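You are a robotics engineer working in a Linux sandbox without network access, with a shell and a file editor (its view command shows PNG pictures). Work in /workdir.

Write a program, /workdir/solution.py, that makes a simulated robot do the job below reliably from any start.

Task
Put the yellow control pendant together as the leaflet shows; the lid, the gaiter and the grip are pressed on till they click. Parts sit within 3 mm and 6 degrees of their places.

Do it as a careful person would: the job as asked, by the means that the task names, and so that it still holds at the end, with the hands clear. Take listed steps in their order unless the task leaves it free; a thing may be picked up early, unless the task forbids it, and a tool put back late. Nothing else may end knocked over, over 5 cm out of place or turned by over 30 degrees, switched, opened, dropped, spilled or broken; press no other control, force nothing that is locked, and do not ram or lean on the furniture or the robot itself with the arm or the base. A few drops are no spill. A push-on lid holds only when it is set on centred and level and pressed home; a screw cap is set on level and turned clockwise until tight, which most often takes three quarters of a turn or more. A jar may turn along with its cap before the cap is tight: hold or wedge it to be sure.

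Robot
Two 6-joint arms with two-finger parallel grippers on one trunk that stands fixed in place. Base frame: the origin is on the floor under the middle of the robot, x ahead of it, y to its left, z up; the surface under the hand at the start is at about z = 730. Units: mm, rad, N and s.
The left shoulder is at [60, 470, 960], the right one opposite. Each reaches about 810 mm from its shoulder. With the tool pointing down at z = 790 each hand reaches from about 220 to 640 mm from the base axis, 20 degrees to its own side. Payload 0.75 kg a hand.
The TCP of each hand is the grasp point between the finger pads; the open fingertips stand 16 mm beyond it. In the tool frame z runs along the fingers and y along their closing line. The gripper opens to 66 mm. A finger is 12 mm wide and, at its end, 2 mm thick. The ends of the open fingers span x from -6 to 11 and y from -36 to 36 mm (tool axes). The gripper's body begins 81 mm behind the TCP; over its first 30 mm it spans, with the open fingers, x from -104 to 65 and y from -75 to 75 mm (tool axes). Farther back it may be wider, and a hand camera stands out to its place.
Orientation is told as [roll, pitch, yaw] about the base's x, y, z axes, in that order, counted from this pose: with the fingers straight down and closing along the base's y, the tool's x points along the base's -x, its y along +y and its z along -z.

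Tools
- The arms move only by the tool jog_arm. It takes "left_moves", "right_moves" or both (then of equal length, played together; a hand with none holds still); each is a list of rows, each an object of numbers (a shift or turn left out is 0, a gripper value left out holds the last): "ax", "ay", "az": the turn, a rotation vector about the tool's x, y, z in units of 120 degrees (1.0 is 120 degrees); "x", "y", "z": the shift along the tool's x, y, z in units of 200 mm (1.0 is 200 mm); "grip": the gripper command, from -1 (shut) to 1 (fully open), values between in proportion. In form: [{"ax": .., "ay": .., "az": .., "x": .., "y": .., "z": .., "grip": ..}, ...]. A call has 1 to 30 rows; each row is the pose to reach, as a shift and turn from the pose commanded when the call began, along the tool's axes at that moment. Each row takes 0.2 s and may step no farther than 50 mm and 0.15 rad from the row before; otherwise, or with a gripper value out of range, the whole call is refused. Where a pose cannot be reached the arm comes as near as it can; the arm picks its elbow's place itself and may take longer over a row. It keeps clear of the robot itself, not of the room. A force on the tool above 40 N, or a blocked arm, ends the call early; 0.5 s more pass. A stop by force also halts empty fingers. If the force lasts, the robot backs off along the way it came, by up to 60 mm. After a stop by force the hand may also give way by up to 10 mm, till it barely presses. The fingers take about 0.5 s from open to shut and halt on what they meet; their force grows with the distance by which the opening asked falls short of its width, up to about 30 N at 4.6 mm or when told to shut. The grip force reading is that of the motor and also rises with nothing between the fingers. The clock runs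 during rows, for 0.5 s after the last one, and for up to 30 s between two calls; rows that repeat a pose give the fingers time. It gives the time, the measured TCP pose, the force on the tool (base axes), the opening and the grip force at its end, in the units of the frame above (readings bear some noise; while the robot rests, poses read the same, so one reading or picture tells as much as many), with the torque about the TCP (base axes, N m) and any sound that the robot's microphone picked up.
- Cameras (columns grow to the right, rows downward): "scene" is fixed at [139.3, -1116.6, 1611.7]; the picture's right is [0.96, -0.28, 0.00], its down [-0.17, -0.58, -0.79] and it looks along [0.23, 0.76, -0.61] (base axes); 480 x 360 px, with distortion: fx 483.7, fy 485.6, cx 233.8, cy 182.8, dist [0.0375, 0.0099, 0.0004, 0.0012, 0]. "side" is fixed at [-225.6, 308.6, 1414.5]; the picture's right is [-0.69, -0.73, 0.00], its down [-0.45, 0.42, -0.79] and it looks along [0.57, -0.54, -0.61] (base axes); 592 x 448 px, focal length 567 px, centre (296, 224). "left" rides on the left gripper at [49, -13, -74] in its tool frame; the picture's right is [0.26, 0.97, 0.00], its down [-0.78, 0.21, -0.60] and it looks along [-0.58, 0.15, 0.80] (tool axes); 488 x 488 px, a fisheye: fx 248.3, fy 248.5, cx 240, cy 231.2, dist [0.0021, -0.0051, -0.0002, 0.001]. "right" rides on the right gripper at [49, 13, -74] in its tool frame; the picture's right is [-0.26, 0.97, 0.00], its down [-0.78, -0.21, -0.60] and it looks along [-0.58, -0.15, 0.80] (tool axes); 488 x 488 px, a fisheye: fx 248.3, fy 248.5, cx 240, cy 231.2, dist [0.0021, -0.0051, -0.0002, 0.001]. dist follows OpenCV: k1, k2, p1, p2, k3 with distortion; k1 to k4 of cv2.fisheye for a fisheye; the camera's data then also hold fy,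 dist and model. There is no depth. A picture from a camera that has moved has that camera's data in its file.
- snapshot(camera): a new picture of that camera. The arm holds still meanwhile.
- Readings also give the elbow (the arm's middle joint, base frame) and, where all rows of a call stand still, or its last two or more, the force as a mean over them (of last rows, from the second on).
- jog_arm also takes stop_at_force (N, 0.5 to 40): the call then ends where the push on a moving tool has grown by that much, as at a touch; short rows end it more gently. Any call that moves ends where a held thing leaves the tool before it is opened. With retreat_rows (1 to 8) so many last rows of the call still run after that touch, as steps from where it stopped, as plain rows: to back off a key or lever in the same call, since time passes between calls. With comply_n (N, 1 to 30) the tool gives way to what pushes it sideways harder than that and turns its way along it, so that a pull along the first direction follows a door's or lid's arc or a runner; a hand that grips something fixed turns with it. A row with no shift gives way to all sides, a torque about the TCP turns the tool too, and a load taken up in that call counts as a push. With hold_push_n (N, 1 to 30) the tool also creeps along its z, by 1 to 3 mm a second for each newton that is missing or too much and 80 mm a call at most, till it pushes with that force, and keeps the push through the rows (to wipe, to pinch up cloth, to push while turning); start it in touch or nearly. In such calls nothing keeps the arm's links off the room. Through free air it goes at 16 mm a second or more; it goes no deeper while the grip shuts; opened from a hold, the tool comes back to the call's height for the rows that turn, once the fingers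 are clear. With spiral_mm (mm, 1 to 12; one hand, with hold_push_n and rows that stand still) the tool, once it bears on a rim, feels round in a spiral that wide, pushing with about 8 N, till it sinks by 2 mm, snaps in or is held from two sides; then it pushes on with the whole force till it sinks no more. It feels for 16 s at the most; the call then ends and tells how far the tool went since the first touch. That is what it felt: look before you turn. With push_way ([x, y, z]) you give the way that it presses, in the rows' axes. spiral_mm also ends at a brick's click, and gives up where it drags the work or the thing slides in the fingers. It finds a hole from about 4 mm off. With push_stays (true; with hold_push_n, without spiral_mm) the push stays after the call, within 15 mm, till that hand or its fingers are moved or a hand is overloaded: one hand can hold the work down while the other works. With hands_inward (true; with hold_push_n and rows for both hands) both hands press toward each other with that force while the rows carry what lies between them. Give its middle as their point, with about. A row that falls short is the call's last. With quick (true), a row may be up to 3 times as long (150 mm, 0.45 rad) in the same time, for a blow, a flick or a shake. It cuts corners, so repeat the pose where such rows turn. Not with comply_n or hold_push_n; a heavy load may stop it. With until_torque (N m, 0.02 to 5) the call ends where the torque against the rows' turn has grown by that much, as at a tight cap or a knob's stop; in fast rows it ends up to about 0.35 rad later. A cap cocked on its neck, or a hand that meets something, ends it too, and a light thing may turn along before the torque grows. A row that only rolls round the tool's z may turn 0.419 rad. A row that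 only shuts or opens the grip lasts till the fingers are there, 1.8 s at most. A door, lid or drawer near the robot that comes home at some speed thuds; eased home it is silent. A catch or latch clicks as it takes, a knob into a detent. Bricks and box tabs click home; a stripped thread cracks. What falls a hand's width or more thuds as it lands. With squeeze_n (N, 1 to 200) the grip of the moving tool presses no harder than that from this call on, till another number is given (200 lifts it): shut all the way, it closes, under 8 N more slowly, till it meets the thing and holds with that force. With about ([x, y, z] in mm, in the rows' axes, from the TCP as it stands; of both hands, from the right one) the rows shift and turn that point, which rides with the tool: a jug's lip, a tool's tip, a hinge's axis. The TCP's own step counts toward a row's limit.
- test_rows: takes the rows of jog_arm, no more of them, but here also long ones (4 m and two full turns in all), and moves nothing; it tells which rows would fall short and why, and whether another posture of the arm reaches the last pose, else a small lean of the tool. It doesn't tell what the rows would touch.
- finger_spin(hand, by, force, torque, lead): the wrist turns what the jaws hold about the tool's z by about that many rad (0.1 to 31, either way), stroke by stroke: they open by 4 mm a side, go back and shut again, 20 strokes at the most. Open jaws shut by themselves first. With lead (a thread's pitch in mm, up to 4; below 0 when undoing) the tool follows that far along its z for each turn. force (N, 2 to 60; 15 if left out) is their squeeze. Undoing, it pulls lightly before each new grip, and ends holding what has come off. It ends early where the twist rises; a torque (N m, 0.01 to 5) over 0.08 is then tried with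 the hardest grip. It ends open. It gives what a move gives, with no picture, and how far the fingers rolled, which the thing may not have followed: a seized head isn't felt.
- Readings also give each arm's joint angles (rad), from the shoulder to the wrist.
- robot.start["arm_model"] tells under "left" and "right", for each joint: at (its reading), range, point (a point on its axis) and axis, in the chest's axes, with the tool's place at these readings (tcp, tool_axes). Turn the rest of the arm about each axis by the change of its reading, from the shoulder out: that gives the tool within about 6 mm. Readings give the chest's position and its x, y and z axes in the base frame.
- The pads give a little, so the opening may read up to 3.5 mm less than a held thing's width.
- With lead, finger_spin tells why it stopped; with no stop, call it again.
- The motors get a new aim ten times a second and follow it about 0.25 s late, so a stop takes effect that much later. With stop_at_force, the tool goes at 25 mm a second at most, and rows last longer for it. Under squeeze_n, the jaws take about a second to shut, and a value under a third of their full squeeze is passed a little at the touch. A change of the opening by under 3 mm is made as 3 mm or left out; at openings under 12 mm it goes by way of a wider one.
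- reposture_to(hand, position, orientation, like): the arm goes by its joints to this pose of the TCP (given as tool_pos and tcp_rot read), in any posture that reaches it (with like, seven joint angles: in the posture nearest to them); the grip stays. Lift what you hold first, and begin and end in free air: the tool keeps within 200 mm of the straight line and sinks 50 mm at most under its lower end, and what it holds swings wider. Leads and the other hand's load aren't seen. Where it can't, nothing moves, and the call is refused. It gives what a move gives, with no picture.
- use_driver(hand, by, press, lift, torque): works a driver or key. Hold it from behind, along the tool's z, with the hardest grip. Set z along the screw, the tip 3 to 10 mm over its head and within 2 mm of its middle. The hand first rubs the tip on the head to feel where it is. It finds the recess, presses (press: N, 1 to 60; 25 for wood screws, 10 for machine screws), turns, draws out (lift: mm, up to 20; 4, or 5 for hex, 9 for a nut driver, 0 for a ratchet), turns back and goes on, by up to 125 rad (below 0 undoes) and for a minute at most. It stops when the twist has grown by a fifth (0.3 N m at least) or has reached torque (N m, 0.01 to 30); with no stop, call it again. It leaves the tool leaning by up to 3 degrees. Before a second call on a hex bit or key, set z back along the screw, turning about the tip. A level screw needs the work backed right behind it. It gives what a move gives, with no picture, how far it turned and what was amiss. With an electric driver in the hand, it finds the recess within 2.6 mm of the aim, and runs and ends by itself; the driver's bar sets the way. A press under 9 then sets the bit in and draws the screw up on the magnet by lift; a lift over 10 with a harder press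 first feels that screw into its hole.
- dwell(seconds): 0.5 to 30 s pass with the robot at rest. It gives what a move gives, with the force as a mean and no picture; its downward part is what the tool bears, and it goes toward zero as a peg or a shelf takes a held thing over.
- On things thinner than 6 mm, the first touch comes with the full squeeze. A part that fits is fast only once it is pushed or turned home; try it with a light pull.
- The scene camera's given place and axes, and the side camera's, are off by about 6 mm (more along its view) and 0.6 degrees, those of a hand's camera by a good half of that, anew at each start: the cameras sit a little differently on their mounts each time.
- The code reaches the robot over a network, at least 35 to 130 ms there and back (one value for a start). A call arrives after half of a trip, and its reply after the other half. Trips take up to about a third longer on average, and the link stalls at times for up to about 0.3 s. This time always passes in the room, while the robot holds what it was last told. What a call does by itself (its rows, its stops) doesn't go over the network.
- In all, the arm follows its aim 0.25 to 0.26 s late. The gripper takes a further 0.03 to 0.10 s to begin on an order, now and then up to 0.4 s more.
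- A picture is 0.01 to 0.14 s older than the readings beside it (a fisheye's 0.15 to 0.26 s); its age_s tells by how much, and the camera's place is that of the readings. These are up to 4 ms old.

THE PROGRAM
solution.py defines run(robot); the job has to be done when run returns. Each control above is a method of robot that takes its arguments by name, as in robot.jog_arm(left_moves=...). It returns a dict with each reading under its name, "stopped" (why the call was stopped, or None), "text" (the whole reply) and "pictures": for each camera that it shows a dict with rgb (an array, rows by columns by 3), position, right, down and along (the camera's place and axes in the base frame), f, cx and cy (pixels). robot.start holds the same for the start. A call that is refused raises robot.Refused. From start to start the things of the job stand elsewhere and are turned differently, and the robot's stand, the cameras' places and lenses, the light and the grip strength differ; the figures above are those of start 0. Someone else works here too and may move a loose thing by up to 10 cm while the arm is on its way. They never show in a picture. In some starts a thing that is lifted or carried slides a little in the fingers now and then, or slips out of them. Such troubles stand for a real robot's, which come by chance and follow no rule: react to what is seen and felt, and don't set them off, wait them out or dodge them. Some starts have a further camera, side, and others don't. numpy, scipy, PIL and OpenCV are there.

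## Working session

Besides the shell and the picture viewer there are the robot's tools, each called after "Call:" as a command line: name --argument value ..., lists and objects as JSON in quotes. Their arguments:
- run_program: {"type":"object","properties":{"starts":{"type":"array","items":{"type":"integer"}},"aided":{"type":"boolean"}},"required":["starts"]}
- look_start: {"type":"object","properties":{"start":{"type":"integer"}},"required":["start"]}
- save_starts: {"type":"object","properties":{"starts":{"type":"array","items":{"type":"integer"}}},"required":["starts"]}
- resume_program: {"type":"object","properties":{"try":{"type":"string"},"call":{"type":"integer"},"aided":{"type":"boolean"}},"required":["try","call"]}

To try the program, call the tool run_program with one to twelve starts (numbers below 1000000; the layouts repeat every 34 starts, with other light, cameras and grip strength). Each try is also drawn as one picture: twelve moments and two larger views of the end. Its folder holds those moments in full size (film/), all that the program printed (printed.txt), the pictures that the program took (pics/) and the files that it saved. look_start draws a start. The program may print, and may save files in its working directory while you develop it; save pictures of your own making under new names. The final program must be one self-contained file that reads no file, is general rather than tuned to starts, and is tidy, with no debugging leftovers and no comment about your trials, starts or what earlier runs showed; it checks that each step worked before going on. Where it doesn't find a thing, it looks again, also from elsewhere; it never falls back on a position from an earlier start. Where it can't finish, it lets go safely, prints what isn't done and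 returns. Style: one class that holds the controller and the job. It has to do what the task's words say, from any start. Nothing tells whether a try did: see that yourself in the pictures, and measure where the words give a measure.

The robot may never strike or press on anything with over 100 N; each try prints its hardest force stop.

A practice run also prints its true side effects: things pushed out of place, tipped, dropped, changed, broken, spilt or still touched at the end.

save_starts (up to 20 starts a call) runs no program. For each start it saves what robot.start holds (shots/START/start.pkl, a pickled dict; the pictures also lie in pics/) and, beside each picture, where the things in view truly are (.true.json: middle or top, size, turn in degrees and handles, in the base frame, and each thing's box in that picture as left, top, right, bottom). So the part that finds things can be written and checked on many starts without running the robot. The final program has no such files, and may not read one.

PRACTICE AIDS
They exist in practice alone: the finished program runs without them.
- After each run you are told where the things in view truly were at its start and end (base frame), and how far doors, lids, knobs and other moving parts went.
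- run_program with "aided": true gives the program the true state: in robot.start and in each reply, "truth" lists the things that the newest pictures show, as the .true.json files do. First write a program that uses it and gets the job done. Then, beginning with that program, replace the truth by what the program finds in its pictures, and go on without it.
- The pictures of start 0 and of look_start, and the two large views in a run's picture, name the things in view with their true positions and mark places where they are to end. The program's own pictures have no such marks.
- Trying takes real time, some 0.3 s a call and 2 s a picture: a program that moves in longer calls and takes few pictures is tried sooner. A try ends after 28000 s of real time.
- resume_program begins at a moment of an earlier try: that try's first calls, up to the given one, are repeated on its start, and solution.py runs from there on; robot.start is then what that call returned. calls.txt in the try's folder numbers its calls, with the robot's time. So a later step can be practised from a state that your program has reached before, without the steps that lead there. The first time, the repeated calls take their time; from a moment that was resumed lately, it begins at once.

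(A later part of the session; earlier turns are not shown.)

```bash
cd /workdir; cat src/f_ctl.py
```

```text
# ---------------------------------------------------------------- the controller and the job

ROW_UNITS = np.repeat([200.0, np.radians(120)], 3)
STIFFNESS = np.array([250e3, 280e3, 220e3, 75e3, 75e3, 75e3])
PARKS = {"left": (330, 300, 950), "right": (330, -330, 950)}
DETOUR = 1.0
# A fallen part is turned up by this much and then tips onto its foot.
RIGHTING = np.radians(72)
# An upward force above this tells that the hand bears on something.
BEARING = 3.2
PRESSES = (12, 20, 26, 31, 35, 50)
SIGHT = unit([-0.25, 0, 0.97])
# Places to look at, in a first and a second sweep of the table.
SWEEPS = ([(540, 130), (320, 110), (290, -120), (540, -120), (540, -420), (290, -400)],
          [(430, 230), (620, 40), (250, 20), (420, -30), (620, -270), (420, -520), (230, -260), (420, -270)])
# Views of the case that tell an arm's errors: the distance, the hand's lean, the side that it leans to, and its roll.
CASE_VIEWS = {"right": [(260, 0, 0, -0.7), (220, 0, 0, 0.8), (200, 0.5, 0, 0), (200, 0.45, 1.5, -1.5), (200, 0.45, -1.5, 1.5),
                        (200, 0.3, 3.1, -2.3)],
              "left": [(330, 0.5, 0, 0), (330, 0.6, 0, 1.2), (330, 0.6, 0, -1.2)]}
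SEAT_VIEWS = [(170, 0.45, 1.5, -1.2), (170, 0.45, -1.5, 1.2), (170, 0.4, 0, 0)]
# Views from higher up, for places close by the stand.
HIGH_VIEWS = [(210, 0.4, -1.9, 0), (210, 0.4, 1.9, 0), (210, 0.3, 3.1, 0)]
# How far a pose may be off, in shifts and turns.
UNSURE, SEATED, ASKEW = (15, 15, 15, 0.08, 0.08, 0.08), (1, 1, 1, 0.02, 0.02, 0.02), (6, 6, 5, 0.12, 0.12, 0.1)
DROPPED, CLOSE_UP = (8, 8, 12, 0.25, 0.25, 0.15), (4, 4, 3, 0, 0, 0)
HELD, SLID = (1.5, 0.3, 0.7, 0.005, 0.04, 0.015), (5, 0.4, 5, 0.006, 0.25, 0.02)
# A part that is held by a round key may also spin, and a long one may swing.
SPIN, SWINGS = np.array([0, 0, 0, 0.015, 0, 0.07]), (0.35, -0.35, 0.7, -0.7)
NEAR, FAR = (8, 5, 3, 1.5), (20, 14, 9, 6, 4, 2.5, 1.5)


class Trouble(Exception):
    """A step did not go as it should."""


class PendantJob:
    """Puts the control pendant together."""

    def __init__(self, robot):
        self.robot, self.reply, self.clicked, self.phase = robot, robot.start, False, 0
        self.left, self.right = Arm("left", robot.start), Arm("right", robot.start)
        self.arms = self.right, self.left
        self.case, self.leaflet, self.table = Thing(CASE), Thing(LEAFLET), None
        self.surprise, self.catches = None, 0
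        board, lid = Thing(BOARD, self.case, (0, 0, 28)), Thing(LID, self.case, (0, 0, 41))
        self.parts = [*(Thing(GROMMET, self.case, (x, 0, 26)) for x in (-90, 90)),
                      *(Thing(DAMPER, self.case, (x, 0, 16)) for x in (-POST, POST)),
                      board,
                      Thing(KEYPAD, board, (KEYS, 0, 2)),
                      Thing(GASKET, self.case, (0, 0, 44)),
                      lid,
                      Thing(GAITER, lid, (STICK, 0, 11)),
                      Thing(COLLAR, lid, (STICK, 0, 14)),
                      Thing(GRIP, board, (STICK, 0, 60))]
        self.things = sorted([self.case, self.leaflet, Thing(REST), *self.parts], key=lambda thing: PLAINEST.index(thing.kind))

    def scene(self, *without):
        """The things on the table whose places are known, as solids and poses."""
        return [(thing.solids, thing.pose) for thing in self.things if thing.pose is not None and thing not in without]

    def surroundings(self, thing):
        """All that may hide a thing: the stand, the other things and what the hands hold."""
        loads = [(arm.load.thing.solids, arm.pose @ arm.load.pose) for arm in self.arms if arm.load]
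        return [(STAND, frame()), *self.scene(thing), *loads]

    # ------------------------------------------------------------ moving

    def jog(self, arm, aims, grip=None, **options):
        """Send the arm through some commanded poses, in steps that fit a row; tells whether it got through them."""
        aims = [between for last, aim in zip([arm.forward(arm.aim), *aims], aims) for between in stages(last, aim, 48, 0.143)]
        for first in range(0, len(aims), 30):
            origin, rows = arm.forward(arm.aim), []
            for aim in aims[first:first + 30]:
                change = (gap(origin, aim) / ROW_UNITS).round(7)
                rows.append(dict(zip(("x", "y", "z", "ax", "ay", "az"), change.tolist())))
                if grip is not None:
                    rows[-1]["grip"] = float(np.clip(2 * grip / OPEN - 1, -1, 1))
            try:
                self.reply = self.robot.jog_arm(**{arm.side + "_moves": rows}, **options)
            except self.robot.Refused as refusal:
                raise Trouble(f"a move of the {arm.side} arm was refused") from refusal
            stopped = self.reply["stopped"]
            arm.read(self.reply)
            arm.aim = arm.reading if stopped else arm.solve(aim)
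            for sound in re.findall(r"\b(snap|click|pop)", self.reply["text"]):
                self.clicked = sound != "pop"
                self.catches += 1 if self.clicked else -1
            if arm.load and (arm.opening < 2 or "left the tool" in (stopped or "")):
                thing, place = arm.load.thing, arm.pose
                self.note('SLIP', thing.kind.name, arm.pose[:3, 3])
                self.let_go(arm, 30)
                thing.lose(place)
                raise Trouble(f"the {thing.kind.name} slipped out of the fingers")
            if stopped:
                return False
        return True

    def steer(self, arm, aims, **options):
        """Move the joints' aims through some values, in steps that fit a row."""
        poses, last = [], arm.aim
        for aim in aims:
            probes = [arm.forward(q) for q in np.linspace(last, aim, 7)]
            steps = [gap(a, b) for a, b in zip(probes, probes[1:])]
            count = int(6 * max(max(norm(s[:3]) / 42, norm(s[3:]) / 0.125) for s in steps)) + 1
            poses += [arm.forward(q) for q in np.linspace(last, aim, count + 1)[1:]]
            last = aim
        return self.jog(arm, poses + poses[-1:], **options)

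    def expect_free(self, arm, got_through):
        if not got_through:
            self.surprise = arm.pose[:2, 3]
            raise Trouble(f"the {arm.side} arm was stopped on its way")

    def follow(self, arm, path, **options):
        """Move through some joint angles in free air, making up for the joints' sag and play."""
        rest, play = arm.reading + arm.sag(arm.reading), arm.play(arm.reading)
        arm.aim = np.clip(arm.aim, rest - 1.4 * play, rest + 1.4 * play)
        slack, last, aims = (arm.aim - rest) / play, arm.angles, []
        for q in path:
            slack = np.where(np.abs(q - last) > 0.002, np.sign(q - last), slack)
            aims.append(q - arm.error(q) + arm.sag(q) + slack * arm.play(q))
            last = q
        self.expect_free(arm, self.steer(arm, aims, **options))

    def glide(self, arm, target, **options):
        """Go along a straight line to a near pose."""
        self.follow(arm, [arm.nearest(pose) for pose in stages(arm.pose, target, 12, 0.1)], **options)

    def shifted_aim(self, arm, shift):
        """The commanded pose, not turned, that shifts the tool by so much in base axes."""
        origin, place = arm.forward(arm.aim), arm.pose[:3, 3]
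        effects = [arm.forward(arm.angles + arm.solve(shifted(origin, 0.1 * e)) - arm.aim)[:3, 3] - place for e in np.eye(3)]
        return shifted(origin, np.linalg.solve(np.transpose(effects), 0.1 * np.asarray(shift, float)))

    def slide(self, arm, shift, pace=8.0, **options):
        """Go on by a shift without turning; the joints keep their play if it continues the last move."""
        origin, goal = arm.forward(arm.aim), self.shifted_aim(arm, shift)
        shares = np.linspace(0, 1, int(norm(shift) / pace) + 2)[1:]
        return self.jog(arm, [shifted(origin, (goal - origin)[:3, 3] * s) for s in [*shares, 1]], **options)

    def swing(self, arm, aim):
        """Come to a commanded pose from above and from one side, so that the play is always taken up alike."""
        q = arm.solve(aim)
        back = (2 * arm.play(q) + [0.004, 0.008, 0.006, 0, 0, 0]) * [-1, -1, -arm.elbow_way, 0, 0, 0]

        def away(shares):
            return shifted(aim, arm.wrist(q + back * [*shares, 0, 0, 0]) - arm.wrist(q))

        shares = [(0, 1, 0), (1, 1, 1), (1, 1, 1), (0.3, 1, 0.3), (0, 1, 0), (0, 0.5, 0), (0, 0.15, 0), (0, 0, 0), (0, 0, 0)]
        self.expect_free(arm, self.jog(arm, [away(s) for s in shares]))

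    def settle(self, arm, target, near=0.4, square=0.009):
        """Bring the tool to a pose in free air, ready to go straight down from it."""
        q = arm.solve(target)
        arm.elbow_way = 1 if arm.wrist(q)[2] - 8 > arm.shoulder[2] else -1
        aim = q - arm.error(q) + arm.sag(q) + arm.play(q) * [1, 1, arm.elbow_way, 0, -1, 0]
        self.follow(arm, [arm.solve(shifted(target, 6 * UP))])
        self.swing(arm, arm.forward(aim))
        for _ in range(6):
            miss = gap(arm.pose, target)
            if norm(miss[:3]) < near and norm(miss[3:]) < square:
                break
            self.correct(arm, target, square)

    def correct(self, arm, target, square=0.009):
        """One step toward a near pose; a small turn is left out, since turning unsettles the wrist."""
        if norm(gap(arm.pose, target)[3:]) > square:
            self.swing(arm, arm.forward(arm.aim + arm.solve(target) - arm.angles))
        else:
            self.swing(arm, self.shifted_aim(arm, (target - arm.pose)[:3, 3]))

    def wiggle(self, arm, origin, size):
        """Rub the tool's tip to and fro in all directions round a commanded pose, and twist it a little."""
        aims = []
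        for row in range(1, 28):
            self.phase += 1
            shift = size * np.sin(row * np.pi / 3) * about_z(0.125 * self.phase)[:, 0]
            aims.append(arm.rocked(origin, shift, 0.004 * size * np.sin(0.73 * self.phase) * (row < 27)))
        return self.jog(arm, aims + [origin])

    def stand_room(self, arm, pose, opening):
        """How far the hand would keep from the robot's own stand, which the arm judges by its readings."""
        q, points = arm.solve(pose), np.vstack([HAND_POINTS, finger_points(round(opening))])
        return off_stand(np.vstack([apply(pose, points), apply(arm.forward(q - arm.error(q) + arm.sag(q)), points)]))

    def room_at(self, arm, pose, scene):
        """How far the hand and its load would be from the things and the stand at a pose."""
        hand = apply(pose, np.vstack([HAND_POINTS, finger_points(round(arm.opening))]))
        room = min(clearance(hand, scene), self.stand_room(arm, pose, arm.opening) + 14)
        return min(room, clearance(arm.load.points(pose), scene), off_stand(arm.load.points(pose)) + 6) if arm.load else room

    def headroom(self, tool, opening, least, room):
        """How high over a pose, from some height on, the fingers first have so much room."""
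        points, scene = apply(tool, finger_points(round(opening))), self.scene()
        return next((rise for rise in np.arange(least, least + 45, 3) if clearance(points + rise * UP, scene, room) >= room), least)

    def travel(self, arm, target, **options):
        """Go up, across and down to a pose, high enough to clear all things; a load is kept low, and out from under the stand."""
        start, scene = arm.pose, self.scene()

        def leg(pose, height, inward):
            out = max(0, 18 - off_stand(arm.load.points(pose))) if arm.load else 0
            rise, clear = height - pose[2, 3], shifted(pose, [out, 0, 0])
            return ([arm.nearest(pose), arm.nearest(clear)] * (out > 0)
                    + [arm.nearest(shifted(clear, UP * rise * s), inward * s ** 3) for s in np.linspace(0, 1, int(rise / 25) + 2)])

        ways, lowest = [], max(start[2, 3], target[2, 3], TABLE_HEIGHT + (0 if arm.load else 120))
        for rise, inward in ((0, 0), (20, 0), (45, 0), (70, 0), (100, 0), (45, 60), (100, 70), (130, 140), (200, 200)):
            up, down = leg(start, lowest + rise, inward), leg(target, lowest + rise, inward)[::-1]
            across = np.linspace(up[-1], down[0], int(np.abs(up[-1] - down[0]) @ [600, 600, 300, 200, 200, 100] / 25) + 2)
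            ways.append((min(self.room_at(arm, arm.forward(q), scene) for q in across), [*up[1:], *down]))
            if ways[-1][0] > 20:
                break
        path = best_of(ways)[1]
        self.note('travel', arm.side, target[:3, 3], len(ways), best_of(ways)[0])
        self.follow(arm, path, **options)
        if differ(arm.pose, arm.forward(path[-1]), 12, 0.08):
            self.note('SHORT', gap(arm.pose, arm.forward(path[-1])), path[-1])
            self.follow(arm, path[-1:])
            if differ(arm.pose, arm.forward(path[-1]), 12, 0.08):
                raise Trouble(f"the {arm.side} arm fell short")

    def park(self, arm):
        if norm(arm.pose[:3, 3] - PARKS[arm.side]) > 30:
            self.travel(arm, frame(PARKS[arm.side], TOOL_DOWN), grip=None if arm.load else OPEN)

    def make_way(self, arm):
        self.park(self.left if arm is self.right else self.right)

    def press(self, arm, forces):
        """Push straight down with each of some forces in turn and ease off again; tells whether it clicked."""
        rest, lead = arm.aim, arm.rates(arm.angles).T @ -UP / STIFFNESS
        start = arm.pose  # dev
        for force in forces:
            done = self.steer(arm, np.linspace(arm.aim, rest + force * lead, 5)[1:])
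            self.note('press', force, (arm.pose - start)[:3, 3], gap(start, arm.pose)[3:] * 1e3, arm.force, arm.opening)
            if self.clicked or not done:
                break
        clicked = self.clicked
        if done:
            self.steer(arm, np.linspace(arm.aim, rest, 4)[1:])
        self.note('eased', (arm.pose - start)[:3, 3], arm.force)
        return clicked

    def grip(self, arm, opening, **options):
        return self.jog(arm, [arm.forward(arm.aim)] * 3, grip=opening, **options)

    # ------------------------------------------------------------ looking

    def look(self, arm):
        """A picture of a hand's camera, with its true pose and with the fingers marked."""
        picture = Picture(self.robot.snapshot(camera=arm.side)["pictures"][arm.side])
        picture.pose = arm.pose @ arm.mount
        picture.hide(fingers(round(arm.opening)), arm.pose)
        return picture

    def view(self, arm, point, distance, tilt=0.0, side=0.0, roll=0.0):
        """A picture of a point from about the asked direction and past the stand, or None if the arm can't get there."""
        outward, scene = about_z(bearing(arm.shoulder, point)), self.scene()
        for farther, extra in product((0, 30), sorted(np.arange(-0.7, 0.85, 0.1), key=abs)):
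            axes = outward @ about_y(-extra) @ about_z(side) @ about_y(-tilt) @ about_z(roll - side) @ TOOL_DOWN
            tool = frame(point - axes @ (arm.mount[:3, 3] + (distance + farther) * SIGHT), axes)
< truncated lines 265-295 >
...s."""
        kind, stances = thing.kind, [frame(UP * height) for height in thing.kind.rests]
        if fallen:
            stances = [shifted(stance, height * UP) for height in (0, 20, 45)
                       for stance in (frame(), *(kind.laid(fall.tipped()) for fall in kind.falls))]
        patterns = [Pattern(thing.solids, stance) for stance in stances]
        for picture in pictures:
            blind = (TABLE, GOLD, MIRROR, patterns[0].main) if fallen else range(len(PALETTE))
            backdrop = picture.backdrop(self.surroundings(thing), blind)
            for pattern, stance in zip(patterns, stances):
                turns = LEAFLET_TURNS if kind is LEAFLET else (0, 2 * np.pi / (1 if lean(stance) else kind.symmetry))
                for score, place in pattern.match(picture, *backdrop, area, turns):
                    place = place if thing.pose is None or fallen else kind.turned_like(place, thing.pose)
                    for yaw in (0, np.pi) if kind in (BOARD, LID) and not lean(stance) else (0,):
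                        yield score, picture, place @ frame(yaw=yaw) @ stance

    def candidates(self, thing, pictures, area, **how):
        """Poses that a thing may have within an area, each with how well its colours and its edges agree."""
        for score, picture, pose in self.guesses(thing, pictures, area):
            yield (score, 1.0, pose) if thing is self.leaflet else (score, *self.refit(thing, picture, pose, **how))

    def find(self, thing, pictures, **how):
        """Look for a thing all over some pictures; tells whether they show it."""
        area = LEAFLET_AREA if thing is self.leaflet else WORK_AREA
        found = self.candidates(thing, pictures, area, **how)
        confidence, pose = best_of((score * agreement, pose) for score, agreement, pose in found)
        self.note('find', thing.kind.name, confidence, None if pose is None else self.versus(thing, pose))
        if confidence > thing.kind.sure:
            thing.pose = pose
        return confidence > thing.kind.sure

    def locate(self, thing, picture, **how):
        """Find a thing again, where it was or nearby; tells whether the picture shows it."""
        agreement, pose = self.refit(thing, picture, thing.pose, **how)
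        first = agreement  # dev
        if agreement < 0.72:
            found = self.candidates(thing, [picture], thing.pose[:2, 3] + [[-130], [130]], **how)
            agreement, pose = best_of([(agreement, pose), *((fit - 0.08, other) for score, fit, other in found
                                                           if score * fit > 0.7 * thing.kind.sure)])
        self.note('locate', thing.kind.name, first, agreement, gap(thing.pose, pose) * [1, 1, 1, 1e3, 1e3, 1e3])
        if agreement > 0.3:
            thing.pose = pose
        return agreement > 0.3

    def review(self, picture, *without, within=300):
        """Follow up things that a picture should show and does not; tells whether one has moved."""
        moved = False
        for thing in self.things:
            if thing.pose is None or thing in (self.leaflet, *without) or norm(thing.pose[:3, 3] - picture.pose[:3, 3]) > within:
                continue
            if picture.shows(picture.project(apply(thing.pose, thing.kind.points))).mean() > 0.7:
                before = thing.pose
                if self.refit(thing, picture, before)[0] < 0.3 and self.locate(thing, picture):
                    moved |= differ(before, thing.pose, 10, 0.3)
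        return moved

    def search(self, things):
        """Look for some things all over the table, twice if need be; gives those still missing."""
        for spots, roll in zip(SWEEPS, (0, 0.9)):
            if things:
                pictures = self.sweep(spots, roll)
                things = [thing for thing in things if not self.find(thing, pictures)]
        return things

    def take_stock(self):
        """After a surprise, see anew where the case is and what lies round the place of the surprise."""
        place, self.surprise = self.surprise, None
        if place is not None:
            pictures = self.sweep([self.case.pose[:2, 3], place], 0)
            if not any(self.locate(self.case, picture, reaches=FAR) for picture in pictures) and self.search([self.case]):
                raise Trouble("the case was not found")
            for picture in pictures:
                self.review(picture, self.case, within=420)

    def fit_fallen(self, thing, pictures, guesses):
        """For the likeliest guesses of a fallen part: the score, how well pictures agree, and the pose that is fitted to them.

        A pose in which the part lies squarely on the table is trusted more than others.
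        """
        points = thing.kind.points
        for score, source, guess in sorted(guesses, key=lambda guess: -guess[0])[:20]:
            guessed = apply(guess, points)[:, 2]
            grounded = int(guessed.min() < TABLE_HEIGHT + 10)
            for spread, reaches, handicap in [(ON_TABLE, NEAR, 0)] * grounded + [(DROPPED, FAR, 0.02)]:
                pose = self.refit(thing, pictures or source, guess, spread, reaches)[1]
                placed = apply(pose, points)
                if handicap and not (grounded and np.abs(placed[:, 2] - guessed).max() < 3.5):
                    handicap = 0.1
                if min(clearance(placed, self.scene(thing)), placed[:, 2].min() - TABLE_HEIGHT) > -4:
                    yield score, self.support(thing, pictures or [source], pose) - handicap, pose

    def examine(self, thing, place):
        """Look from three sides at a place where a fallen part may lie; tells whether it does."""
        for arm in sorted(self.arms, key=lambda arm: norm(place - arm.shoulder) + 150 * (arm is self.left)):
            pictures = list(islice(filter(None, (self.view(arm, place, *view) for view in SEAT_VIEWS + HIGH_VIEWS)), 3))
            if len(pictures) > 1:
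                guesses = list(self.guesses(thing, pictures, place[:2] + [[-60], [60]], True))
                if norm((place - thing.goal[:3, 3])[:2]) < 30:
                    guesses += [(1.0, None, pose) for pose in (thing.goal, *thing.perches)]
                agreement, pose = best_of(fit[1:] for fit in self.fit_fallen(thing, pictures, guesses))
                self.note('examine', thing.kind.name, agreement, None if pose is None else self.versus(thing, pose))
                thing.pose = pose if agreement > 0.25 + thing.kind.sure / 2 else None
                break
        return thing.pose is not None

    def recover(self, thing):
        """Find a part that was dropped or has gone: in its seat, where it was last, or anywhere on the table."""
        if norm((thing.lost_at - thing.goal[:3, 3])[:2]) < 30 and self.examine(thing, thing.goal[:3, 3]):
            return
        for spots, roll in zip(([thing.lost_at[:2]], *SWEEPS), (0, 0, 0.9)):
            fits = self.fit_fallen(thing, None, self.guesses(thing, self.sweep(spots, roll), WORK_AREA, True))
            tried = []
            for score, agreement, pose in sorted(fits, key=lambda fit: -fit[0] * fit[1]):
                if score * agreement > 0.3 * thing.kind.sure and all(norm(pose[:2, 3] - place) > 50 for place in tried):
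                    self.note('suspect', thing.kind.name, score, agreement, self.versus(thing, pose))
                    tried.append(pose[:2, 3])
                    if len(tried) <= 2 and self.examine(thing, pose[:3, 3]):
                        return
        raise Trouble(f"the {thing.kind.name} was not found")

    def see_load(self, arm, picture):
        """Fit the pose of a held part, which may have slid or swung in the fingers; tells whether it still sits well."""
        load, kind, firm = arm.load, arm.load.thing.kind, abs(arm.opening - arm.load.seen_at) < 0.8
        held, spin = arm.pose @ load.pose, SPIN * (kind is KEYPAD)
        moved = [shifted(held, -drop * UP) for drop in (8, 16, 26, 38)]
        if kind in (BOARD, LID):
            moved += [arm.pose @ frame(FINGERTIP, about_y(angle)) @ frame(-FINGERTIP) @ load.pose for angle in SWINGS]
        solids, best, clear, found = load.shape(arm.opening), 0.25, False, None
        for guess, spread, reaches, handicap in ((held, HELD, NEAR[-2:], 0), (held, HELD + spin, NEAR, 0.1 * firm),
                                                 *((guess, SLID + spin, FAR, 0.08 + 0.17 * firm) for guess in (held, *moved))):
            if best + handicap > 0.9 or guess is not held and best > 0.4:
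                break
            pose, agreement, _ = fit_shape(picture, solids, guess, information_in(load.pose, spread, FINGERTIP), self.scene(), reaches)
            if agreement - handicap > best and not differ(guess, pose, 14, 0.6):
                best, clear, found = agreement - handicap, agreement > 0.55 or not firm, inverse(arm.pose) @ pose
        self.note('load', best, clear, None if found is None else gap(load.pose, found) * [1, 1, 1, 1e3, 1e3, 1e3], arm.opening)
        if not clear:
            return firm and (found is not None or kind is not LID)
        load.pose, load.seen_at = found, arm.opening
        return not differ(held, arm.pose @ found, np.inf, 0.3)

    def see_on_work(self, thing, pictures):
        """Fit the pose of a part that lies in its seat or near it; gives how well the pictures agree."""
        kind = thing.kind
        fits = [self.refit(thing, pictures, thing.goal, SEATED)]
        seated = self.support(thing, pictures, fits[0][1])
        self.note('SEAT', kind.name, len(pictures), fits[0][0], seated, gap(thing.goal, fits[0][1]) * [1, 1, 1, 1e3, 1e3, 1e3], kind.apart(fits[0][1], thing.goal), self.versus(thing))
        for guess in (thing.pose, *thing.perches) if fits[0][0] < 0.75 and len(pictures) > 1 else ():
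            agreement, pose = self.refit(thing, pictures, guess, ASKEW, FAR)
            self.note('  perch', agreement, self.support(thing, pictures, pose), kind.apart(pose, thing.goal)) if agreement > fits[0][0] else 0
            rests = abs(clearance(apply(pose, kind.points), self.scene(thing))) < 3
            if rests and not differ(guess, pose, 25, 0.7) and self.support(thing, pictures, pose) > seated + 0.06:
                fits.append((agreement - 0.12, pose))
        thing.pose = best_of(fits)[1]
        return self.support(thing, pictures, thing.pose)

    # ------------------------------------------------------------ getting ready

    def find_fingers(self, arm):
        """Learn the seat of a hand's camera from the outline of its fingers."""
        information = np.diag(MOUNT_SPREAD ** -2.0)
        for opening in (24, OPEN):
            self.grip(arm, opening)
            picture = self.look(arm)
            picture.hidden[:HAND_ROW] = 0
            tool, _, information = fit_shape(picture, fingers(round(arm.opening)), arm.pose, information, reaches=FAR)
            arm.mount = inverse(tool) @ picture.pose
            self.note('fingers', arm.side, _, arm.mount[:3, 3])
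        arm.finger_sighting = inverse(arm.mount), surety(information, [0.3, 0.3, 0.3, 0.005, 0.005, 0.005])

    def calibrate(self):
        """Fit both arms' offsets, their cameras' seats and the case's pose to all sightings; gives the misfit that is left."""
        def misfits(change):
            case = self.case.pose @ step(change[:6])
            return np.r_[case[2, :2] / 0.001, (case[2, 3] - TABLE_HEIGHT) / 0.5,
                         self.right.misfits(change[6:18], case), self.left.misfits(change[18:], case)]

        scale = np.repeat([1, 0.01, *2 * [0.01, 0.01, 1, 0.01]], 3)
        fit = least_squares(misfits, np.zeros(30), x_scale=scale, ftol=1e-3, max_nfev=20)
        self.case.pose = self.case.pose @ step(fit.x[:6])
        for arm, change in zip(self.arms, np.split(fit.x[6:], 2)):
            arm.offsets, arm.mount = arm.offsets + change[:6], arm.mount @ step(change[6:])
        self.note('calib', np.degrees(self.right.offsets), np.degrees(self.left.offsets), self.case.pose[:3, 3], np.degrees(heading(self.case.pose)), fit.fun.std())
        return fit.fun.std()

    @staticmethod
    def label_evidence(picture, pose):
        """Above zero if a picture shows the label on the case's front wall or a bare back wall; below zero the other way round."""
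        evidence = 0.0
        for sign, turned in zip((1, -1), CASE.turns):
            wall = pose @ turned
            middle, beside = apply(wall, LABEL), apply(wall, LABEL + np.sign(LABEL) * [50, 0, 0])
            facing, pixels = unit(middle - picture.pose[:3, 3]) @ wall[:3, 1], picture.project(np.stack([middle, beside]))
            paler = np.diff(tone(picture.sample(pixels))[..., 2], axis=0)[0]
            evidence += sign * np.mean((paler - 0.3) * picture.shows(pixels).all(0) * (facing - 0.15).clip(0))
        return evidence

    def learn_arms(self):
        """Learn the arms' errors and the case's pose from views of the case; tells whether these agree."""
        for spot in [(430, -170), *SWEEPS[0][::-1]]:
            pictures = self.sweep([spot], 0)
            self.find(self.leaflet, pictures)
            if self.find(self.case, pictures, spread=UNSURE, reaches=FAR):
                break
        else:
            return False
        label = 0.0
        for arm in self.arms:
            for view in CASE_VIEWS[arm.side]:
                picture, expected = self.view(arm, apply(self.case.pose, 30 * UP), *view), self.case.pose
                if picture and self.locate(self.case, picture, spread=UNSURE, reaches=FAR):
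                    seen, _, information = fit_shape(picture, CASE.solids, self.case.pose, UNSURE, reaches=NEAR[2:])
                    arm.sightings.append((arm.reading, inverse(picture.pose) @ seen, surety(information, [0.2] * 3 + [0.0015] * 3)))
                    label += self.label_evidence(picture, seen)
                    self.case.pose = expected
                    if self.calibrate() > 2.6:
                        return False
        self.note('label', label)
        self.case.pose = self.case.pose @ CASE.turns[int(label < 0)]
        return len(self.right.sightings) >= 4 and len(self.left.sightings) >= 2 and abs(label) > 0.02

    def get_ready(self):
        """Learn the robot's own errors, and find all the things."""
        for arm in self.arms[::-1]:
            self.park(arm)
            self.find_fingers(arm)
        mounts = [arm.mount for arm in self.arms]
        for _ in range(4):
            for arm, mount in zip(self.arms, mounts):
                arm.offsets, arm.mount, arm.sightings = np.zeros(6), mount, []
            if self.learn_arms():
                break
        else:
            raise Trouble("the case was not seen clearly")
        self.search([thing for thing in self.things if thing is not self.case])
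        feet = np.vstack([apply(pose, skin(solids, 50)) for solids, pose in self.scene()])
        self.table = np.percentile(feet[feet[:, 2] < TABLE_HEIGHT + 14, :2], (0, 100), 0).clip((STAND_FRONT + 10, -np.inf))
```

```bash
cd /workdir; cat src/e_shapes.py; cat src/g_plan.py
```

```text
# ---------------------------------------------------------------- the hand and the things

OPEN = 66.0
FINGERTIP = np.array([2.0, 0.0, 15.5])
BLADE = [(8.5, 0.1, 14.8), (-1.2, 0, 14.3), (8.5, 1.7, 14.8), (-1.2, 1.6, 14.3), (-26.6, 7.1, -57), (-26.6, 19, -57),
         (26.5, 6, -48.3), (18, 22, -32)]
KNUCKLE = [(19 + 8.9 * np.cos(a), y, -51.1 + 8.9 * np.sin(a)) for a in np.arange(12) * np.pi / 6 for y in (8, 26.4)]
ROOT = [(x, y, z) for x in (-17.7, 20) for y in (7.3, 26.4) for z in (-58, -85)]
PAD = [(x, y, z) for x in (-6, 6) for y in (0, 2) for z in (0, 15.5)]
HAND_POINTS = skin([box(BLACK, (-19, 14), (-75, 75), (-111, -74)), box(BLACK, (-30, 30), (-38, 38), (-200, -100)),
                    box(BLACK, (-105, -20), (-23, 23), (-155, -99)), box(BLACK, (20, 64), (-26, 26), (-100, -68))], 10)
# The robot's own stand is a slab that overhangs the table's near edge.
STAND_FRONT, STAND_TOP = 177.0, 836.5
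STAND = [box(MIRROR, (-200, STAND_FRONT), (-800, 800), (TABLE_HEIGHT, STAND_TOP))]


@lru_cache(maxsize=None)
def fingers(opening, pieces=(0, 1, 2)):
    """The two fingers in the tool's frame."""
    return [Hull(BLACK, (np.array((BLADE, KNUCKLE, ROOT, PAD)[piece]) + [0, opening / 2, 0]) * [1, side, 1])
            for piece in pieces for side in (-1, 1)]


@lru_cache(maxsize=None)
def finger_points(opening):
    return np.vstack([skin(fingers(opening, (0, 3)), 4), skin(fingers(opening, (1, 2)), 20)])


def off_stand(points):
    """How far some points keep ahead of the stand or above it."""
    return float(np.maximum(points[:, 0] - STAND_FRONT, points[:, 2] - STAND_TOP).min())


def walls(colour, outer, inner, zs, x=0.0):
    """A rectangular frame, given by its outer and inner half sizes."""
    return [solid for k in (-1, 1) for solid in (
        box(colour, (x - outer[0], x + outer[0]), (k * inner[1], k * outer[1]), zs),
        box(colour, (x + k * inner[0], x + k * outer[0]), (-inner[1], inner[1]), zs))]


def case_shape():
    solids = [box(PLATE, (-110, 110), (-48, 48), (0.8, 11.8)), box(YELLOW, (-87.2, 87.2), (-21.3, 21.3), (11.8, 16))]
    for k in (-1, 1):
        solids += [box(YELLOW, (-93.1, 93.1), (k * 21.3, k * 27.1), (11.8, 44)),
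                   box(YELLOW, (-88.6, 88.6), (k * 21.3, k * 23), (44, 47.4)),
                   box(YELLOW, (k * 87.2, k * 93.1), (-21.3, 21.3), (11.8, 26)),
                   Round(MIRROR, 3, (16, 41.4), k * POST), Round(STEEL, 2.1, (41.4, 42.4), k * POST)]
        for j in (-1, 1):
            solids += [box(YELLOW, (k * 87.2, k * 93.1), (j * 8.45, j * 21.3), (26, 44)),
                       box(YELLOW, (k * 87.2, k * 88.6), (j * 13.2, j * 21.3), (44, 47.4))]
    return solids


def leaflet_shape():
    """A pale wedge with the yellow drawings of the steps on its face."""
    drawings = [(-153, 197), (-51, 193), (51, 197), (153, 190), (-165, 103), (-52, 110), (50, 125), (140, 105),
                (-165, 28), (-88, 20), (50, 48), (150, 43)]
    return [Hull(TABLE, [(x, y, z) for x in (-210, 210) for y, z in ((-96, 0), (96, 0), (57, 265))]),
            *(Hull(YELLOW, [(x + i, 0.577 * (z + j) - 96 - k, z + j) for i in (-25, 25) for j in (-8, 8) for k in (0, 1)])
              for x, z in drawings)]


# A place on the table that both hands reach.
RELAY = (300, -30)
POST, KEYS, STICK, LID_FACE = 62.0, -25.0, 36.0, 11.0
LABEL = np.array([(x, -27.1, z) for x in np.linspace(-27, 27, 10) for z in (25, 29, 33)])
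TILTS = tuple(np.radians([sign * angle for angle in (0, 10, 19, 26, 31, 36, 41, 47) for sign in (1, -1)][1:]))
# Further tilts, for a part that leans away from the hand.
STEEP = tuple(np.radians([sign * angle for angle in (55, 62, 69) for sign in (1, -1)]))
# Small turns of the hand about its fingertips, which a part follows as the fingers shut.
SKEWS = [frame(FINGERTIP, turn([x, 0, z])) @ frame(-FINGERTIP) for x in (0, 0.1, -0.1, 0.2, -0.2) for z in (0, 0.1, -0.1, 0.2, -0.2)]
SWAYS = (0, 0.15, -0.15, 0.3, -0.3, 0.45, -0.45)
ROUND, ALONG, ACROSS = 24, (0.0, np.pi), (np.pi / 2, -np.pi / 2)
ON_TABLE = (4, 4, 0.6, 0.004, 0.004, 0.12)
# How widely a part that catches is rubbed about, try by try.
RUBS = (1.8, 2.5, 3.5, 4.5, 5, 6, 6, 6)
# Wide rubs on the stick would pull the gaiter loose, so the grip is tried at spots round its seat instead.
PROBES = tuple(about_z(2.4 * k)[:, 0] * radius for k, radius in enumerate((0, 1.6, 1.6, 1.6, 2.2, 2.2, 2.2, 2.8, 2.8, 2.8)))


@dataclass
class Grasp:
    """The lowest point of a part that the fingertips reach, which way they close on it, and how wide it is there."""
    point: tuple
    heading: float
    width: float
    cost: float = 0.0
    seats: bool = True
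    tilts: tuple = TILTS

    def pose(self, tilt):
        """The tool's pose in the part's frame; a tilted finger reaches the point with its lower corner."""
        side = np.array([5.0 * np.sign(tilt), 0, 0])
        return (frame(self.point, yaw=self.heading - np.pi / 2) @ frame(side * (1 - abs(tilt)), about_y(tilt) @ TOOL_DOWN)
                @ frame(side - FINGERTIP))

    def holds(self):
        return [Hold(self, self.pose(tilt), self.cost + (tilt / 0.6) ** 2) for tilt in self.tilts]


@dataclass(eq=False)
class Hold:
    """A grasp at some tilt, with the tool's pose in the part's frame."""
    grasp: Grasp
    pose: np.ndarray
    cost: float


class Fall:
    """A way in which a part may lie: tipped by some degrees about the line along which it is then taken."""

    def __init__(self, degrees, point, heading, width):
        self.angle, self.axis, grasp = np.radians(degrees), about_z(heading)[:, 0], Grasp(point, heading, width, seats=False)
        level = frame(point) @ inverse(self.tipped())
        self.holds = [Hold(grasp, level @ Grasp(-4 * UP, heading + flip, width).pose(tilt), (tilt / 0.6) ** 2)
                      for flip in ALONG for tilt in TILTS]

    def tipped(self, less=0.0):
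        return frame(axes=turn((self.angle - less) * self.axis))


@dataclass(eq=False)
class Kind:
    """A kind of thing; it looks the same after a turn by a whole circle divided by its symmetry.

    Heights above its seat: it comes in at arrival, is lined up at hover, meets the work at entry, is led by the work
    below guided and is let go at drop.
    Pictures must agree by sure for it to count as found, and by proof for it to count as seated.
    """
    name: str
    solids: list
    symmetry: int = 1
    grasps: tuple = ()
    squeeze: float = 15.0
    arrival: float = 0.0
    hover: float = 0.0
    entry: float = 0.0
    guided: float = 0.0
    drop: float = 0.0
    tolerance: float = 3.2
    clicks: bool = False
    soft: bool = False
    sure: float = 0.3
    proof: float = 0.0
    rests: tuple = (0,)
    spread: tuple = ON_TABLE
    falls: tuple = ()
    rubs: tuple = RUBS
    probes: tuple = PROBES[:1] * 3

    def __post_init__(self):
        self.guided = self.guided or min(self.entry - 3, 20)
        self.points = skin(self.solids, 9)
        self.turns = [frame(yaw=2 * np.pi * k / self.symmetry) for k in range(self.symmetry)]
        self.height = max(solid.high[2] for solid in self.solids)
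        inner = lifted(grid(self.points.min(0), self.points.max(0), 9).reshape(-1, 2), self.height / 2)
        self.bulk = np.vstack([self.points, inner[Delaunay(self.points[:, :2]).find_simplex(inner[:, :2]) >= 0]])

    def laid(self, tipped):
        """The pose over the table of the part when it is tipped in some way."""
        return shifted(tipped, -apply(tipped, self.points)[:, 2].min() * UP)

    def laid_like(self, pose):
        """Poses over the table, in several directions, in which the part is tipped as it is in some pose."""
        return [self.laid(frame(axes=pose[:3, :3], yaw=k * np.pi / 3)) for k in range(6)]

    def loose_holds(self, pose, depth):
        """Holds that reach so far past the middle of a small part, from all sides and however it lies; narrow ones are best."""
        holds, floor = [], (self.points @ pose[2, :3]).min()
        for yaw, sway, tilt in product(np.arange(24) * np.pi / 12, SWAYS, TILTS) if np.ptp(self.points, axis=0).max() < 52 else ():
            axes = pose[:3, :3].T @ about_z(yaw) @ turn([sway, 0, 0]) @ about_y(tilt) @ TOOL_DOWN
            points = self.points @ axes
            middle, width = axes @ (points.min(0) + points.max(0)) / 2, np.ptp(points[:, 1])
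            tool = frame(middle, axes) @ frame(depth * UP - FINGERTIP)
            if width < OPEN - 8 and (apply(tool, finger_points(round(width + 5))) @ pose[2, :3]).min() > floor + 0.5:
                holds.append(Hold(Grasp(middle, yaw, width, seats=False), tool, width / 3 + tilt ** 2 + 3 * sway ** 2))
        return holds

    def turned_like(self, pose, other):
        """Of the poses that look the same as one, the nearest to another."""
        pose = min((pose @ turn for turn in self.turns), key=lambda same: norm(gap(same, other)[3:]))
        return pose @ frame(yaw=gap(pose, other)[5]) if self.symmetry == ROUND else pose

    def apart(self, pose, seat):
        """How far the farthest of its points lies beside or above its place in a seat."""
        misses = apply(self.turned_like(pose, seat), self.points) - apply(seat, self.points)
        return np.linalg.norm(np.maximum(misses, [-np.inf, -np.inf, 0]), axis=1).max()


CASE = Kind("case", case_shape(), 2, spread=(3, 3, 1, 0.004, 0.004, 0.03))
GROMMET = Kind(
    "slot grommet",
    [box(BLACK, (-3.4, 3.4), (-8.1, 8.1), (0.6, 17.6)),
     *(box(BLACK, (k * 3.4, k * 7.45), (-12, 12), (0.6, 17.6)) for k in (-1, 1))],
    2, [Grasp((0, 0, 4.5), 0, 15), Grasp((0, 0, 8.5), 0, 15, 0.2), Grasp((0, 0, 4.5), np.pi / 2, 24, 0.6, False)], 20,
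    arrival=36, hover=25, entry=18, sure=0.45, falls=[Fall(90, (0, 0, 9), 0, 15), Fall(90, (0, 0, 9), np.pi / 2, 24)])
DAMPER = Kind(
    "damper ring", [Round(RED, 8, (0, 11.7)), Round(BLACK, 3.5, (11.7, 11.75))],
    ROUND, [Grasp((0, 0, 3.5), 0, 16), Grasp((0, 0, 7), 0, 16, 1.0, False)], 5,
    arrival=44, hover=31, entry=26.5, drop=14, soft=True, falls=[Fall(90, (0, 0, 6), 0, 16)])
BOARD = Kind(
    "joystick board",
    [box(GREEN, (-71, 71), (-18, 18), (0, 2.1), [(-POST, 0, 3.8), (POST, 0, 3.8)]),
     box(BLACK, (STICK - 11, STICK + 11), (-10.8, 10.8), (2.1, 14)), Round(MIRROR, 4, (14, 75), STICK),
     *walls(WHITE, (26.6, 16.5), (23.7, 13.6), (2.1, 6), KEYS), *(Round(GOLD, 5.9, (2.1, 2.3), KEYS + x) for x in (-12, 12))],
    1, [*(Grasp((STICK, 0, 5.5), heading, 22) for heading in ALONG + ACROSS),
        *(Grasp((STICK, 0, 35), k * np.pi / 4, 8, 1.5, False, TILTS + STEEP) for k in range(8))], 30,
    arrival=36, hover=23, entry=14.5, sure=0.25, rests=(5,), spread=(5, 5, 5, 0.16, 0.16, 0.1),
    falls=[Fall(101, (STICK, 0, 26), heading, 8) for heading in ALONG])
KEYPAD = Kind(
    "keypad",
    [box(GREY, (-23.4, 23.4), (-13.4, 13.4), (0.5, 4)), *(Round(GREY, (7.85, 7.55), (4, 27), x) for x in (-12, 12))],
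    2, [*(Grasp((12, 0, 15.5), heading, 16) for heading in ACROSS), Grasp((0, 0, 15.5), 0, 40, 0.5, False)], 15,
    arrival=80, hover=7.5, entry=4, sure=0.25, proof=0.55, falls=[Fall(102.6, (0, 0, 17), 0, 40)])
GASKET = Kind(
    "gasket", walls(BLUE, (93, 27), (89.2, 23.2), (1, 3.2)),
    2, [*(Grasp((x, 0, 0.5), heading, 54, x / 80) for x in (0, 35, 70) for heading in ACROSS),
        *(Grasp((91.1, 0, 0.5), heading, 3.8, 1.5, False) for heading in ALONG),
        *(Grasp((0, 25.1, 0.5), heading, 3.8, 1.5, False) for heading in ACROSS)], 10,
    arrival=72, hover=72, entry=4, tolerance=2.4, soft=True, sure=0.4, rests=(12, 0), spread=(5, 5, 3, 0.02, 0.02, 0.06))
LID = Kind(
    "lid",
    [box(YELLOW, (-93, 93), (-27, 27), (6.8, LID_FACE), [(KEYS - 12, 0, 9.5), (KEYS + 12, 0, 9.5), (STICK, 0, 11)]),
     Round(YELLOW, 14, (LID_FACE, 15.5), STICK, bore=11)],
    1, [*(Grasp((x, 0, 4.3), heading, 54, abs(x) / 100) for x in (0, -30, 30) for heading in ACROSS),
        *(Grasp((x, 0, 4.3), heading, 54, 0.7, False) for x in (-60, 60) for heading in ACROSS),
        *(Grasp((STICK, 0, 11.8), k * np.pi / 4, 28, 1.0, False) for k in range(8))], 30,
    arrival=72, hover=13, entry=7, clicks=True)
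GAITER = Kind(
    "gaiter",
    [Round(BLACK, 21.9, (0, 2.8)), Round(BLACK, 18.4, (2.8, 7)), Round(BLACK, (18.4, 10.1), (7, 27)), Round(BLACK, 7, (27, 33.8))],
    ROUND, [Grasp((0, 0, 30.3), 0, 14)], 15,
    arrival=62, hover=55, entry=24, guided=3, clicks=True, sure=0.5, falls=[Fall(115.7, (0, 0, 2), 0, 44)])
COLLAR = Kind(
    "collar", [Round(STEEL, 25.2, (9.2, 9.5), bore=19.6)],
    ROUND, [Grasp((0, 0, 2), 0, 50.5)], 15, arrival=58, hover=24, entry=5, sure=0.35)
# Where the fingertips stand to press the gaiter and the lid down by way of the collar.
COLLAR_TOP = Grasp((0, 0, 9.5), 0, 43)
GRIP = Kind(
    "grip",
    [Round(RED, (9.4, 12.4), (0, 4)), Round(RED, 12.4, (4, 20)), Round(RED, (12.4, 10.8), (20, 25)), Round(RED, (10.8, 6), (25, 27))],
    ROUND, [Grasp((0, 0, 7.5), 0, 25)], 20, arrival=28, hover=19, entry=15, guided=8, clicks=True, soft=True, sure=0.55,
    falls=[Fall(90, (0, 0, 13), 0, 25)], rubs=(1.8, 2), probes=PROBES)
REST = Kind(
    "board rest", [*(box(WOOD, (x - 7, x + 7), (-75, 75), (0, 12)) for x in (-40, 40)), box(WOOD, (-33, 33), (-12, 12), (0, 4))],
    2, sure=0.22)
LEAFLET = Kind("leaflet", leaflet_shape())
PLAINEST = [CASE, LEAFLET, LID, REST, BOARD, GASKET, GAITER, GRIP, COLLAR, KEYPAD, GROMMET, DAMPER]


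class Thing:
    """A thing on the table; a part has its seat in the frame of the thing that takes it."""

    def __init__(self, kind, base=None, seat=(0, 0, 0)):
        self.kind, self.solids, self.base, self.seat, self.pose = kind, list(kind.solids), base, frame(seat), None
        self.lost_at, self.deeper, self.snagged, self.proof = np.array([*RELAY, TABLE_HEIGHT]), 0.0, False, kind.proof
        self.holds, self.probe = [hold for grasp in kind.grasps for hold in grasp.holds()], PROBES[0]

    def distrust(self, failed):
        """Make a failed hold less attractive."""
        for hold in self.holds:
            hold.cost += 0.2 * (hold is failed) + 0.3 * (hold.grasp is failed.grasp)

    def lose(self, place):
        self.pose, self.lost_at = None, place[:3, 3]

    def top(self, pose, grasp):
        """How far the part at some pose stands above the point of a grasp."""
        return apply(pose, self.kind.points)[:, 2].max() - apply(pose, grasp.point)[2]

    @property
    def goal(self):
        return self.base.goal @ self.seat @ frame(self.probe) if self.base else self.pose

    @property
    def perches(self):
        """Poses in which it may be caught on the rim of its seat."""
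        return [self.goal @ frame((x, y, self.kind.entry)) for x, y in ((0, 0), (-6, 0), (6, 0), (0, -6), (0, 6))]


@dataclass
class Load:
    """A part in a hand: its pose in the tool's frame, its width, its turn in the seat, and the opening when it was last seen."""
    thing: Thing
    pose: np.ndarray
    width: float
    turn: np.ndarray
    seen_at: float = 0.0

    def points(self, tool):
        """Points all over it, with the tool at some pose."""
        return apply(tool @ self.pose, self.thing.kind.points)

    def shape(self, opening):
        """Its solids, squashed between the fingers if it is soft."""
        kind, across = self.thing.kind, self.pose[1, :3]
        loss = 1 - (opening + 0.075 * kind.squeeze) / self.width
        if not kind.soft or loss < 0.03 or self.width < 10:
            return kind.solids
        return [Moved(solid, frame(axes=np.eye(3) - loss * np.outer(across, across))) for solid in kind.solids]


@dataclass
class Plan:
    """How an arm takes a part and sets it down, with the part's turn at both ends; with no spot it goes to its seat."""
    cost: float
    arm: Arm
    hold: Hold
    margin: float
    first_turn: np.ndarray
    last_turn: np.ndarray
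    spot: np.ndarray = None


def cheapest(plans):
    return min(plans, key=lambda plan: plan.cost)


def cramped(spot, kind, scene):
    """The cost of standing a part close to other things."""
    return 2 * max(0, 1 - clearance(apply(spot, kind.points), scene) / 16) ** 2

    # ------------------------------------------------------------ planning

    def pose_cost(self, arm, tool, opening, above, scene):
        """How awkward it is to work at a pose and to come down to it; infinite where that can't be done."""
        if tool[2, 2] > -0.6:
            return np.inf
        top = shifted(tool, above * UP)
        spare = min(arm.spare(tool), arm.spare(top))
        room = min(arm.room(arm.solve(tool)), arm.room(arm.solve(top))) if spare > 0 else -1
        if room < 0:
            return np.inf
        tips, hand = apply(tool, finger_points(round(opening))), apply(tool, HAND_POINTS)
        tip_room = clearance(tips, scene, 6)
        hand_room = min(clearance(hand, scene, 25), hand[:, 2].min() - TABLE_HEIGHT)
        stand_room = self.stand_room(arm, tool, opening)
        if tip_room < 0.3 or hand_room < 6 or stand_room < 5:
            return np.inf
        return (max(0, 1 - stand_room / 20) ** 2 + max(0, 1 - spare / 30) ** 2 + max(0, 1 - room / 0.3) ** 2
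                + (1 - tip_room / 6) ** 2 * 1.5 + (1 - hand_room / 25) ** 2)

    def ways(self, arm, turns, pose, holds, scene, above=25, margins=(3, 8), skews=SKEWS[:1]):
        """For each hold that the arm can have on a part at a pose: its cost, the part's turn and the fingers' margin."""
        found = {}
        for hold in holds:
            width, skewed = hold.grasp.width, [turn @ hold.pose @ skew @ inverse(hold.pose) for turn in turns for skew in skews]
            options = [(self.pose_cost(arm, pose @ turn @ hold.pose, width + 2 * margin, above, scene) - margin / 25, turn, margin)
                       for turn in skewed for margin in {min(margin, (OPEN - width) / 2) for margin in margins}]
            for cost, turn, margin in sorted(options, key=lambda option: option[0]):
                if cost < np.inf and clearance(apply(pose @ turn @ hold.pose, finger_points(round(width))), scene, 1) > -1:
                    found[hold] = cost, turn, margin
                    break
        return found

    def picks(self, turns, pose, holds, scene):
        """The ways in which each arm can take a part; only if there are none may the hand come at it askew."""
        starts = {arm: self.ways(arm, turns, pose, holds, scene) for arm in self.arms}
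        if any(starts.values()):
            return starts
        return {arm: self.ways(arm, turns, pose, holds, scene, 15, (3,), SKEWS) for arm in self.arms}

    @staticmethod
    def moves(arm, first, last, spot=None):
        """The plans for all holds that suit both ends of a move."""
        return [Plan(hold.cost + first[hold][0] + last[hold][0], arm, hold, first[hold][2], first[hold][1], last[hold][1], spot)
                for hold in first if hold in last]

    def free_spots(self, thing, scene, margin=7):
        """Poses in which a part can stand on the table, clear of other things; the handiest come first."""
        kind, (low, high) = thing.kind, self.table
        cells, eye = grid(low - 4, high + 4, 2), UP * 1e4
        depth = cast(scene, eye, unit(lifted(cells, TABLE_HEIGHT) - eye).reshape(-1, 3))[0].reshape(cells.shape[:2])
        room = 2 * ndimage.distance_transform_edt(np.isinf(depth)) * np.all((cells >= low) & (cells <= high), -1)
        places, found = grid(low, high, 12).reshape(-1, 2), []
        for yaw in np.arange(0, 2 * np.pi / kind.symmetry - 0.01, np.pi / 12):
            index = ((places[:, None] + (kind.bulk @ about_z(yaw).T)[:, :2] - cells[0, 0]) / 2).round()
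            least = ndimage.map_coordinates(room.T, np.moveaxis(index, -1, 0), order=0).min(1)
            costs = np.linalg.norm(places - RELAY, axis=1) / 400 + (1 - least / 25).clip(0) ** 2
            found += [(cost, frame([*place, TABLE_HEIGHT], yaw=yaw)) for cost, place in zip(costs[least > margin], places[least > margin])]
        given = []
        for _, spot in sorted(found, key=lambda pair: pair[0]):
            mark = np.r_[spot[:2, 3], 70 * spot[:2, 0]]
            if not given or np.linalg.norm(given - mark, axis=1).min() > 26:
                given.append(mark)
                yield spot

    def plan_rescue(self, thing):
        """A move that brings a part, just as it lies, from where none of its usual holds fits to a free spot."""
        kind, scene = thing.kind, self.scene(thing)
        for (depth, margin), arm in product(((3, 2.5), (0.5, 1.5), (-1.5, 1)), self.arms):
            starts = self.ways(arm, [frame()], thing.pose, kind.loose_holds(thing.pose, depth), scene, 15, (margin,))
            best = sorted(starts, key=lambda hold: hold.cost + starts[hold][0])[:8]
            self.note('rescue', depth, arm.side, len(starts))
            for spot in islice(self.free_spots(thing, scene, 14), 40) if best else ():
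                plans = self.moves(arm, starts, self.ways(arm, kind.laid_like(thing.pose), spot, best, scene, margins=(4,)), spot)
                if plans:
                    return cheapest(plans)
        raise Trouble(f"the {kind.name} is out of reach")

    def plan_righting(self, thing):
        """The next move of a fallen part: onto its foot if that can be done, or else to lie where it can."""
        kind, scene = thing.kind, self.scene(thing)
        fall, turned = min(product(kind.falls, kind.turns), key=lambda pair: lean(thing.pose @ pair[1] @ inverse(pair[0].tipped())))
        if not any(self.picks([turned], thing.pose, fall.holds, scene).values()):
            return self.plan_rescue(thing)
        spots = list(islice(self.free_spots(thing, scene, 10), 60))

        def tippings(pose, less, places):
            starts = self.picks([turned], pose, fall.holds, scene)
            rests, plans = [turn @ kind.laid(fall.tipped(less)) for turn in kind.turns[::kind.symmetry // 12 or 1]], []
            for spot, rest, arm in product(places, rests, self.arms):
                for plan in self.moves(arm, starts[arm], self.ways(arm, [rest], spot, starts[arm], scene, margins=(4,)), spot):
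                    plan.cost += (np.arccos(-(rest @ plan.hold.pose)[2, 2]) / 0.6) ** 2 + cramped(spot @ rest, kind, scene)
                    plans.append(plan)
                if len(plans) > 150:
                    break
            return sorted(plans, key=lambda plan: plan.cost)

        for plan in tippings(thing.pose, RIGHTING, spots):
            return plan
        for spot in spots:
            for plan in {plan.last_turn.tobytes(): plan for plan in tippings(thing.pose, 0, [spot])[::-1]}.values():
                onward = tippings(spot @ plan.last_turn @ inverse(turned), RIGHTING, spots[:8])
                if onward and onward[0].cost < 6:
                    return plan
        return self.plan_rescue(thing)

    def plan(self, thing):
        """The next move of a part: to its seat if an arm can do that well, or else to a better spot on the table.

        A part that leans may have to be set down leaning, to tip onto its foot there.
        """
        kind, scene = thing.kind, self.scene(thing)
        if kind.falls and lean(thing.pose) > 0.9:
            return self.plan_righting(thing)

        def ways(arm, pose, holds, **how):
            return self.ways(arm, kind.turns, pose, holds, scene, **how)

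        usable = [hold for hold in thing.holds if not (thing.snagged and hold.grasp.seats)]
        starts = self.picks(kind.turns, thing.pose, usable, scene)
        seats = ways(self.right, shifted(thing.goal, kind.drop * UP), [hold for hold in thing.holds if hold.grasp.seats],
                     above=min(kind.hover + 8, 65), margins=(1.5,))
        if not seats:
            raise Trouble(f"the seat of the {kind.name} is out of reach")
        ideal = min(hold.cost + way[0] for hold, way in seats.items())
        plans, rests = self.moves(self.right, starts[self.right], seats), [kind.turns]
        if lean(thing.pose) > 0.15:
            rests.append([kind.laid(frame(yaw=-heading(thing.pose)) @ frame(axes=thing.pose[:3, :3]))])
        for tried, spot in enumerate(self.free_spots(thing, scene) if any(starts.values()) else ()):
            if plans and cheapest(plans).cost < ideal + DETOUR + tried / 40:
                break
            firsts = [plan for arm, turns in product(self.arms, rests)
                      for plan in self.moves(arm, starts[arm], self.ways(arm, turns, spot, starts[arm], scene, margins=(3,)), spot)]
            for plan in firsts:
                plan.cost += 2 * (lean(plan.last_turn) > 0.15)
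            if firsts:
                first = cheapest(firsts)
                onward = [plan.cost for plan in self.moves(self.right, ways(self.right, spot, seats), seats)]
                if first.arm is self.left and min(onward, default=9) > ideal + 2:
                    onward += [ideal + DETOUR + 1 + hold.cost + way[0] for hold, way in ways(self.right, spot, thing.holds).items()]
                if onward:
                    first.cost += min(onward) + DETOUR + cramped(spot, kind, scene)
                    plans.append(first)
        return cheapest(plans) if plans else self.plan_rescue(thing)
```

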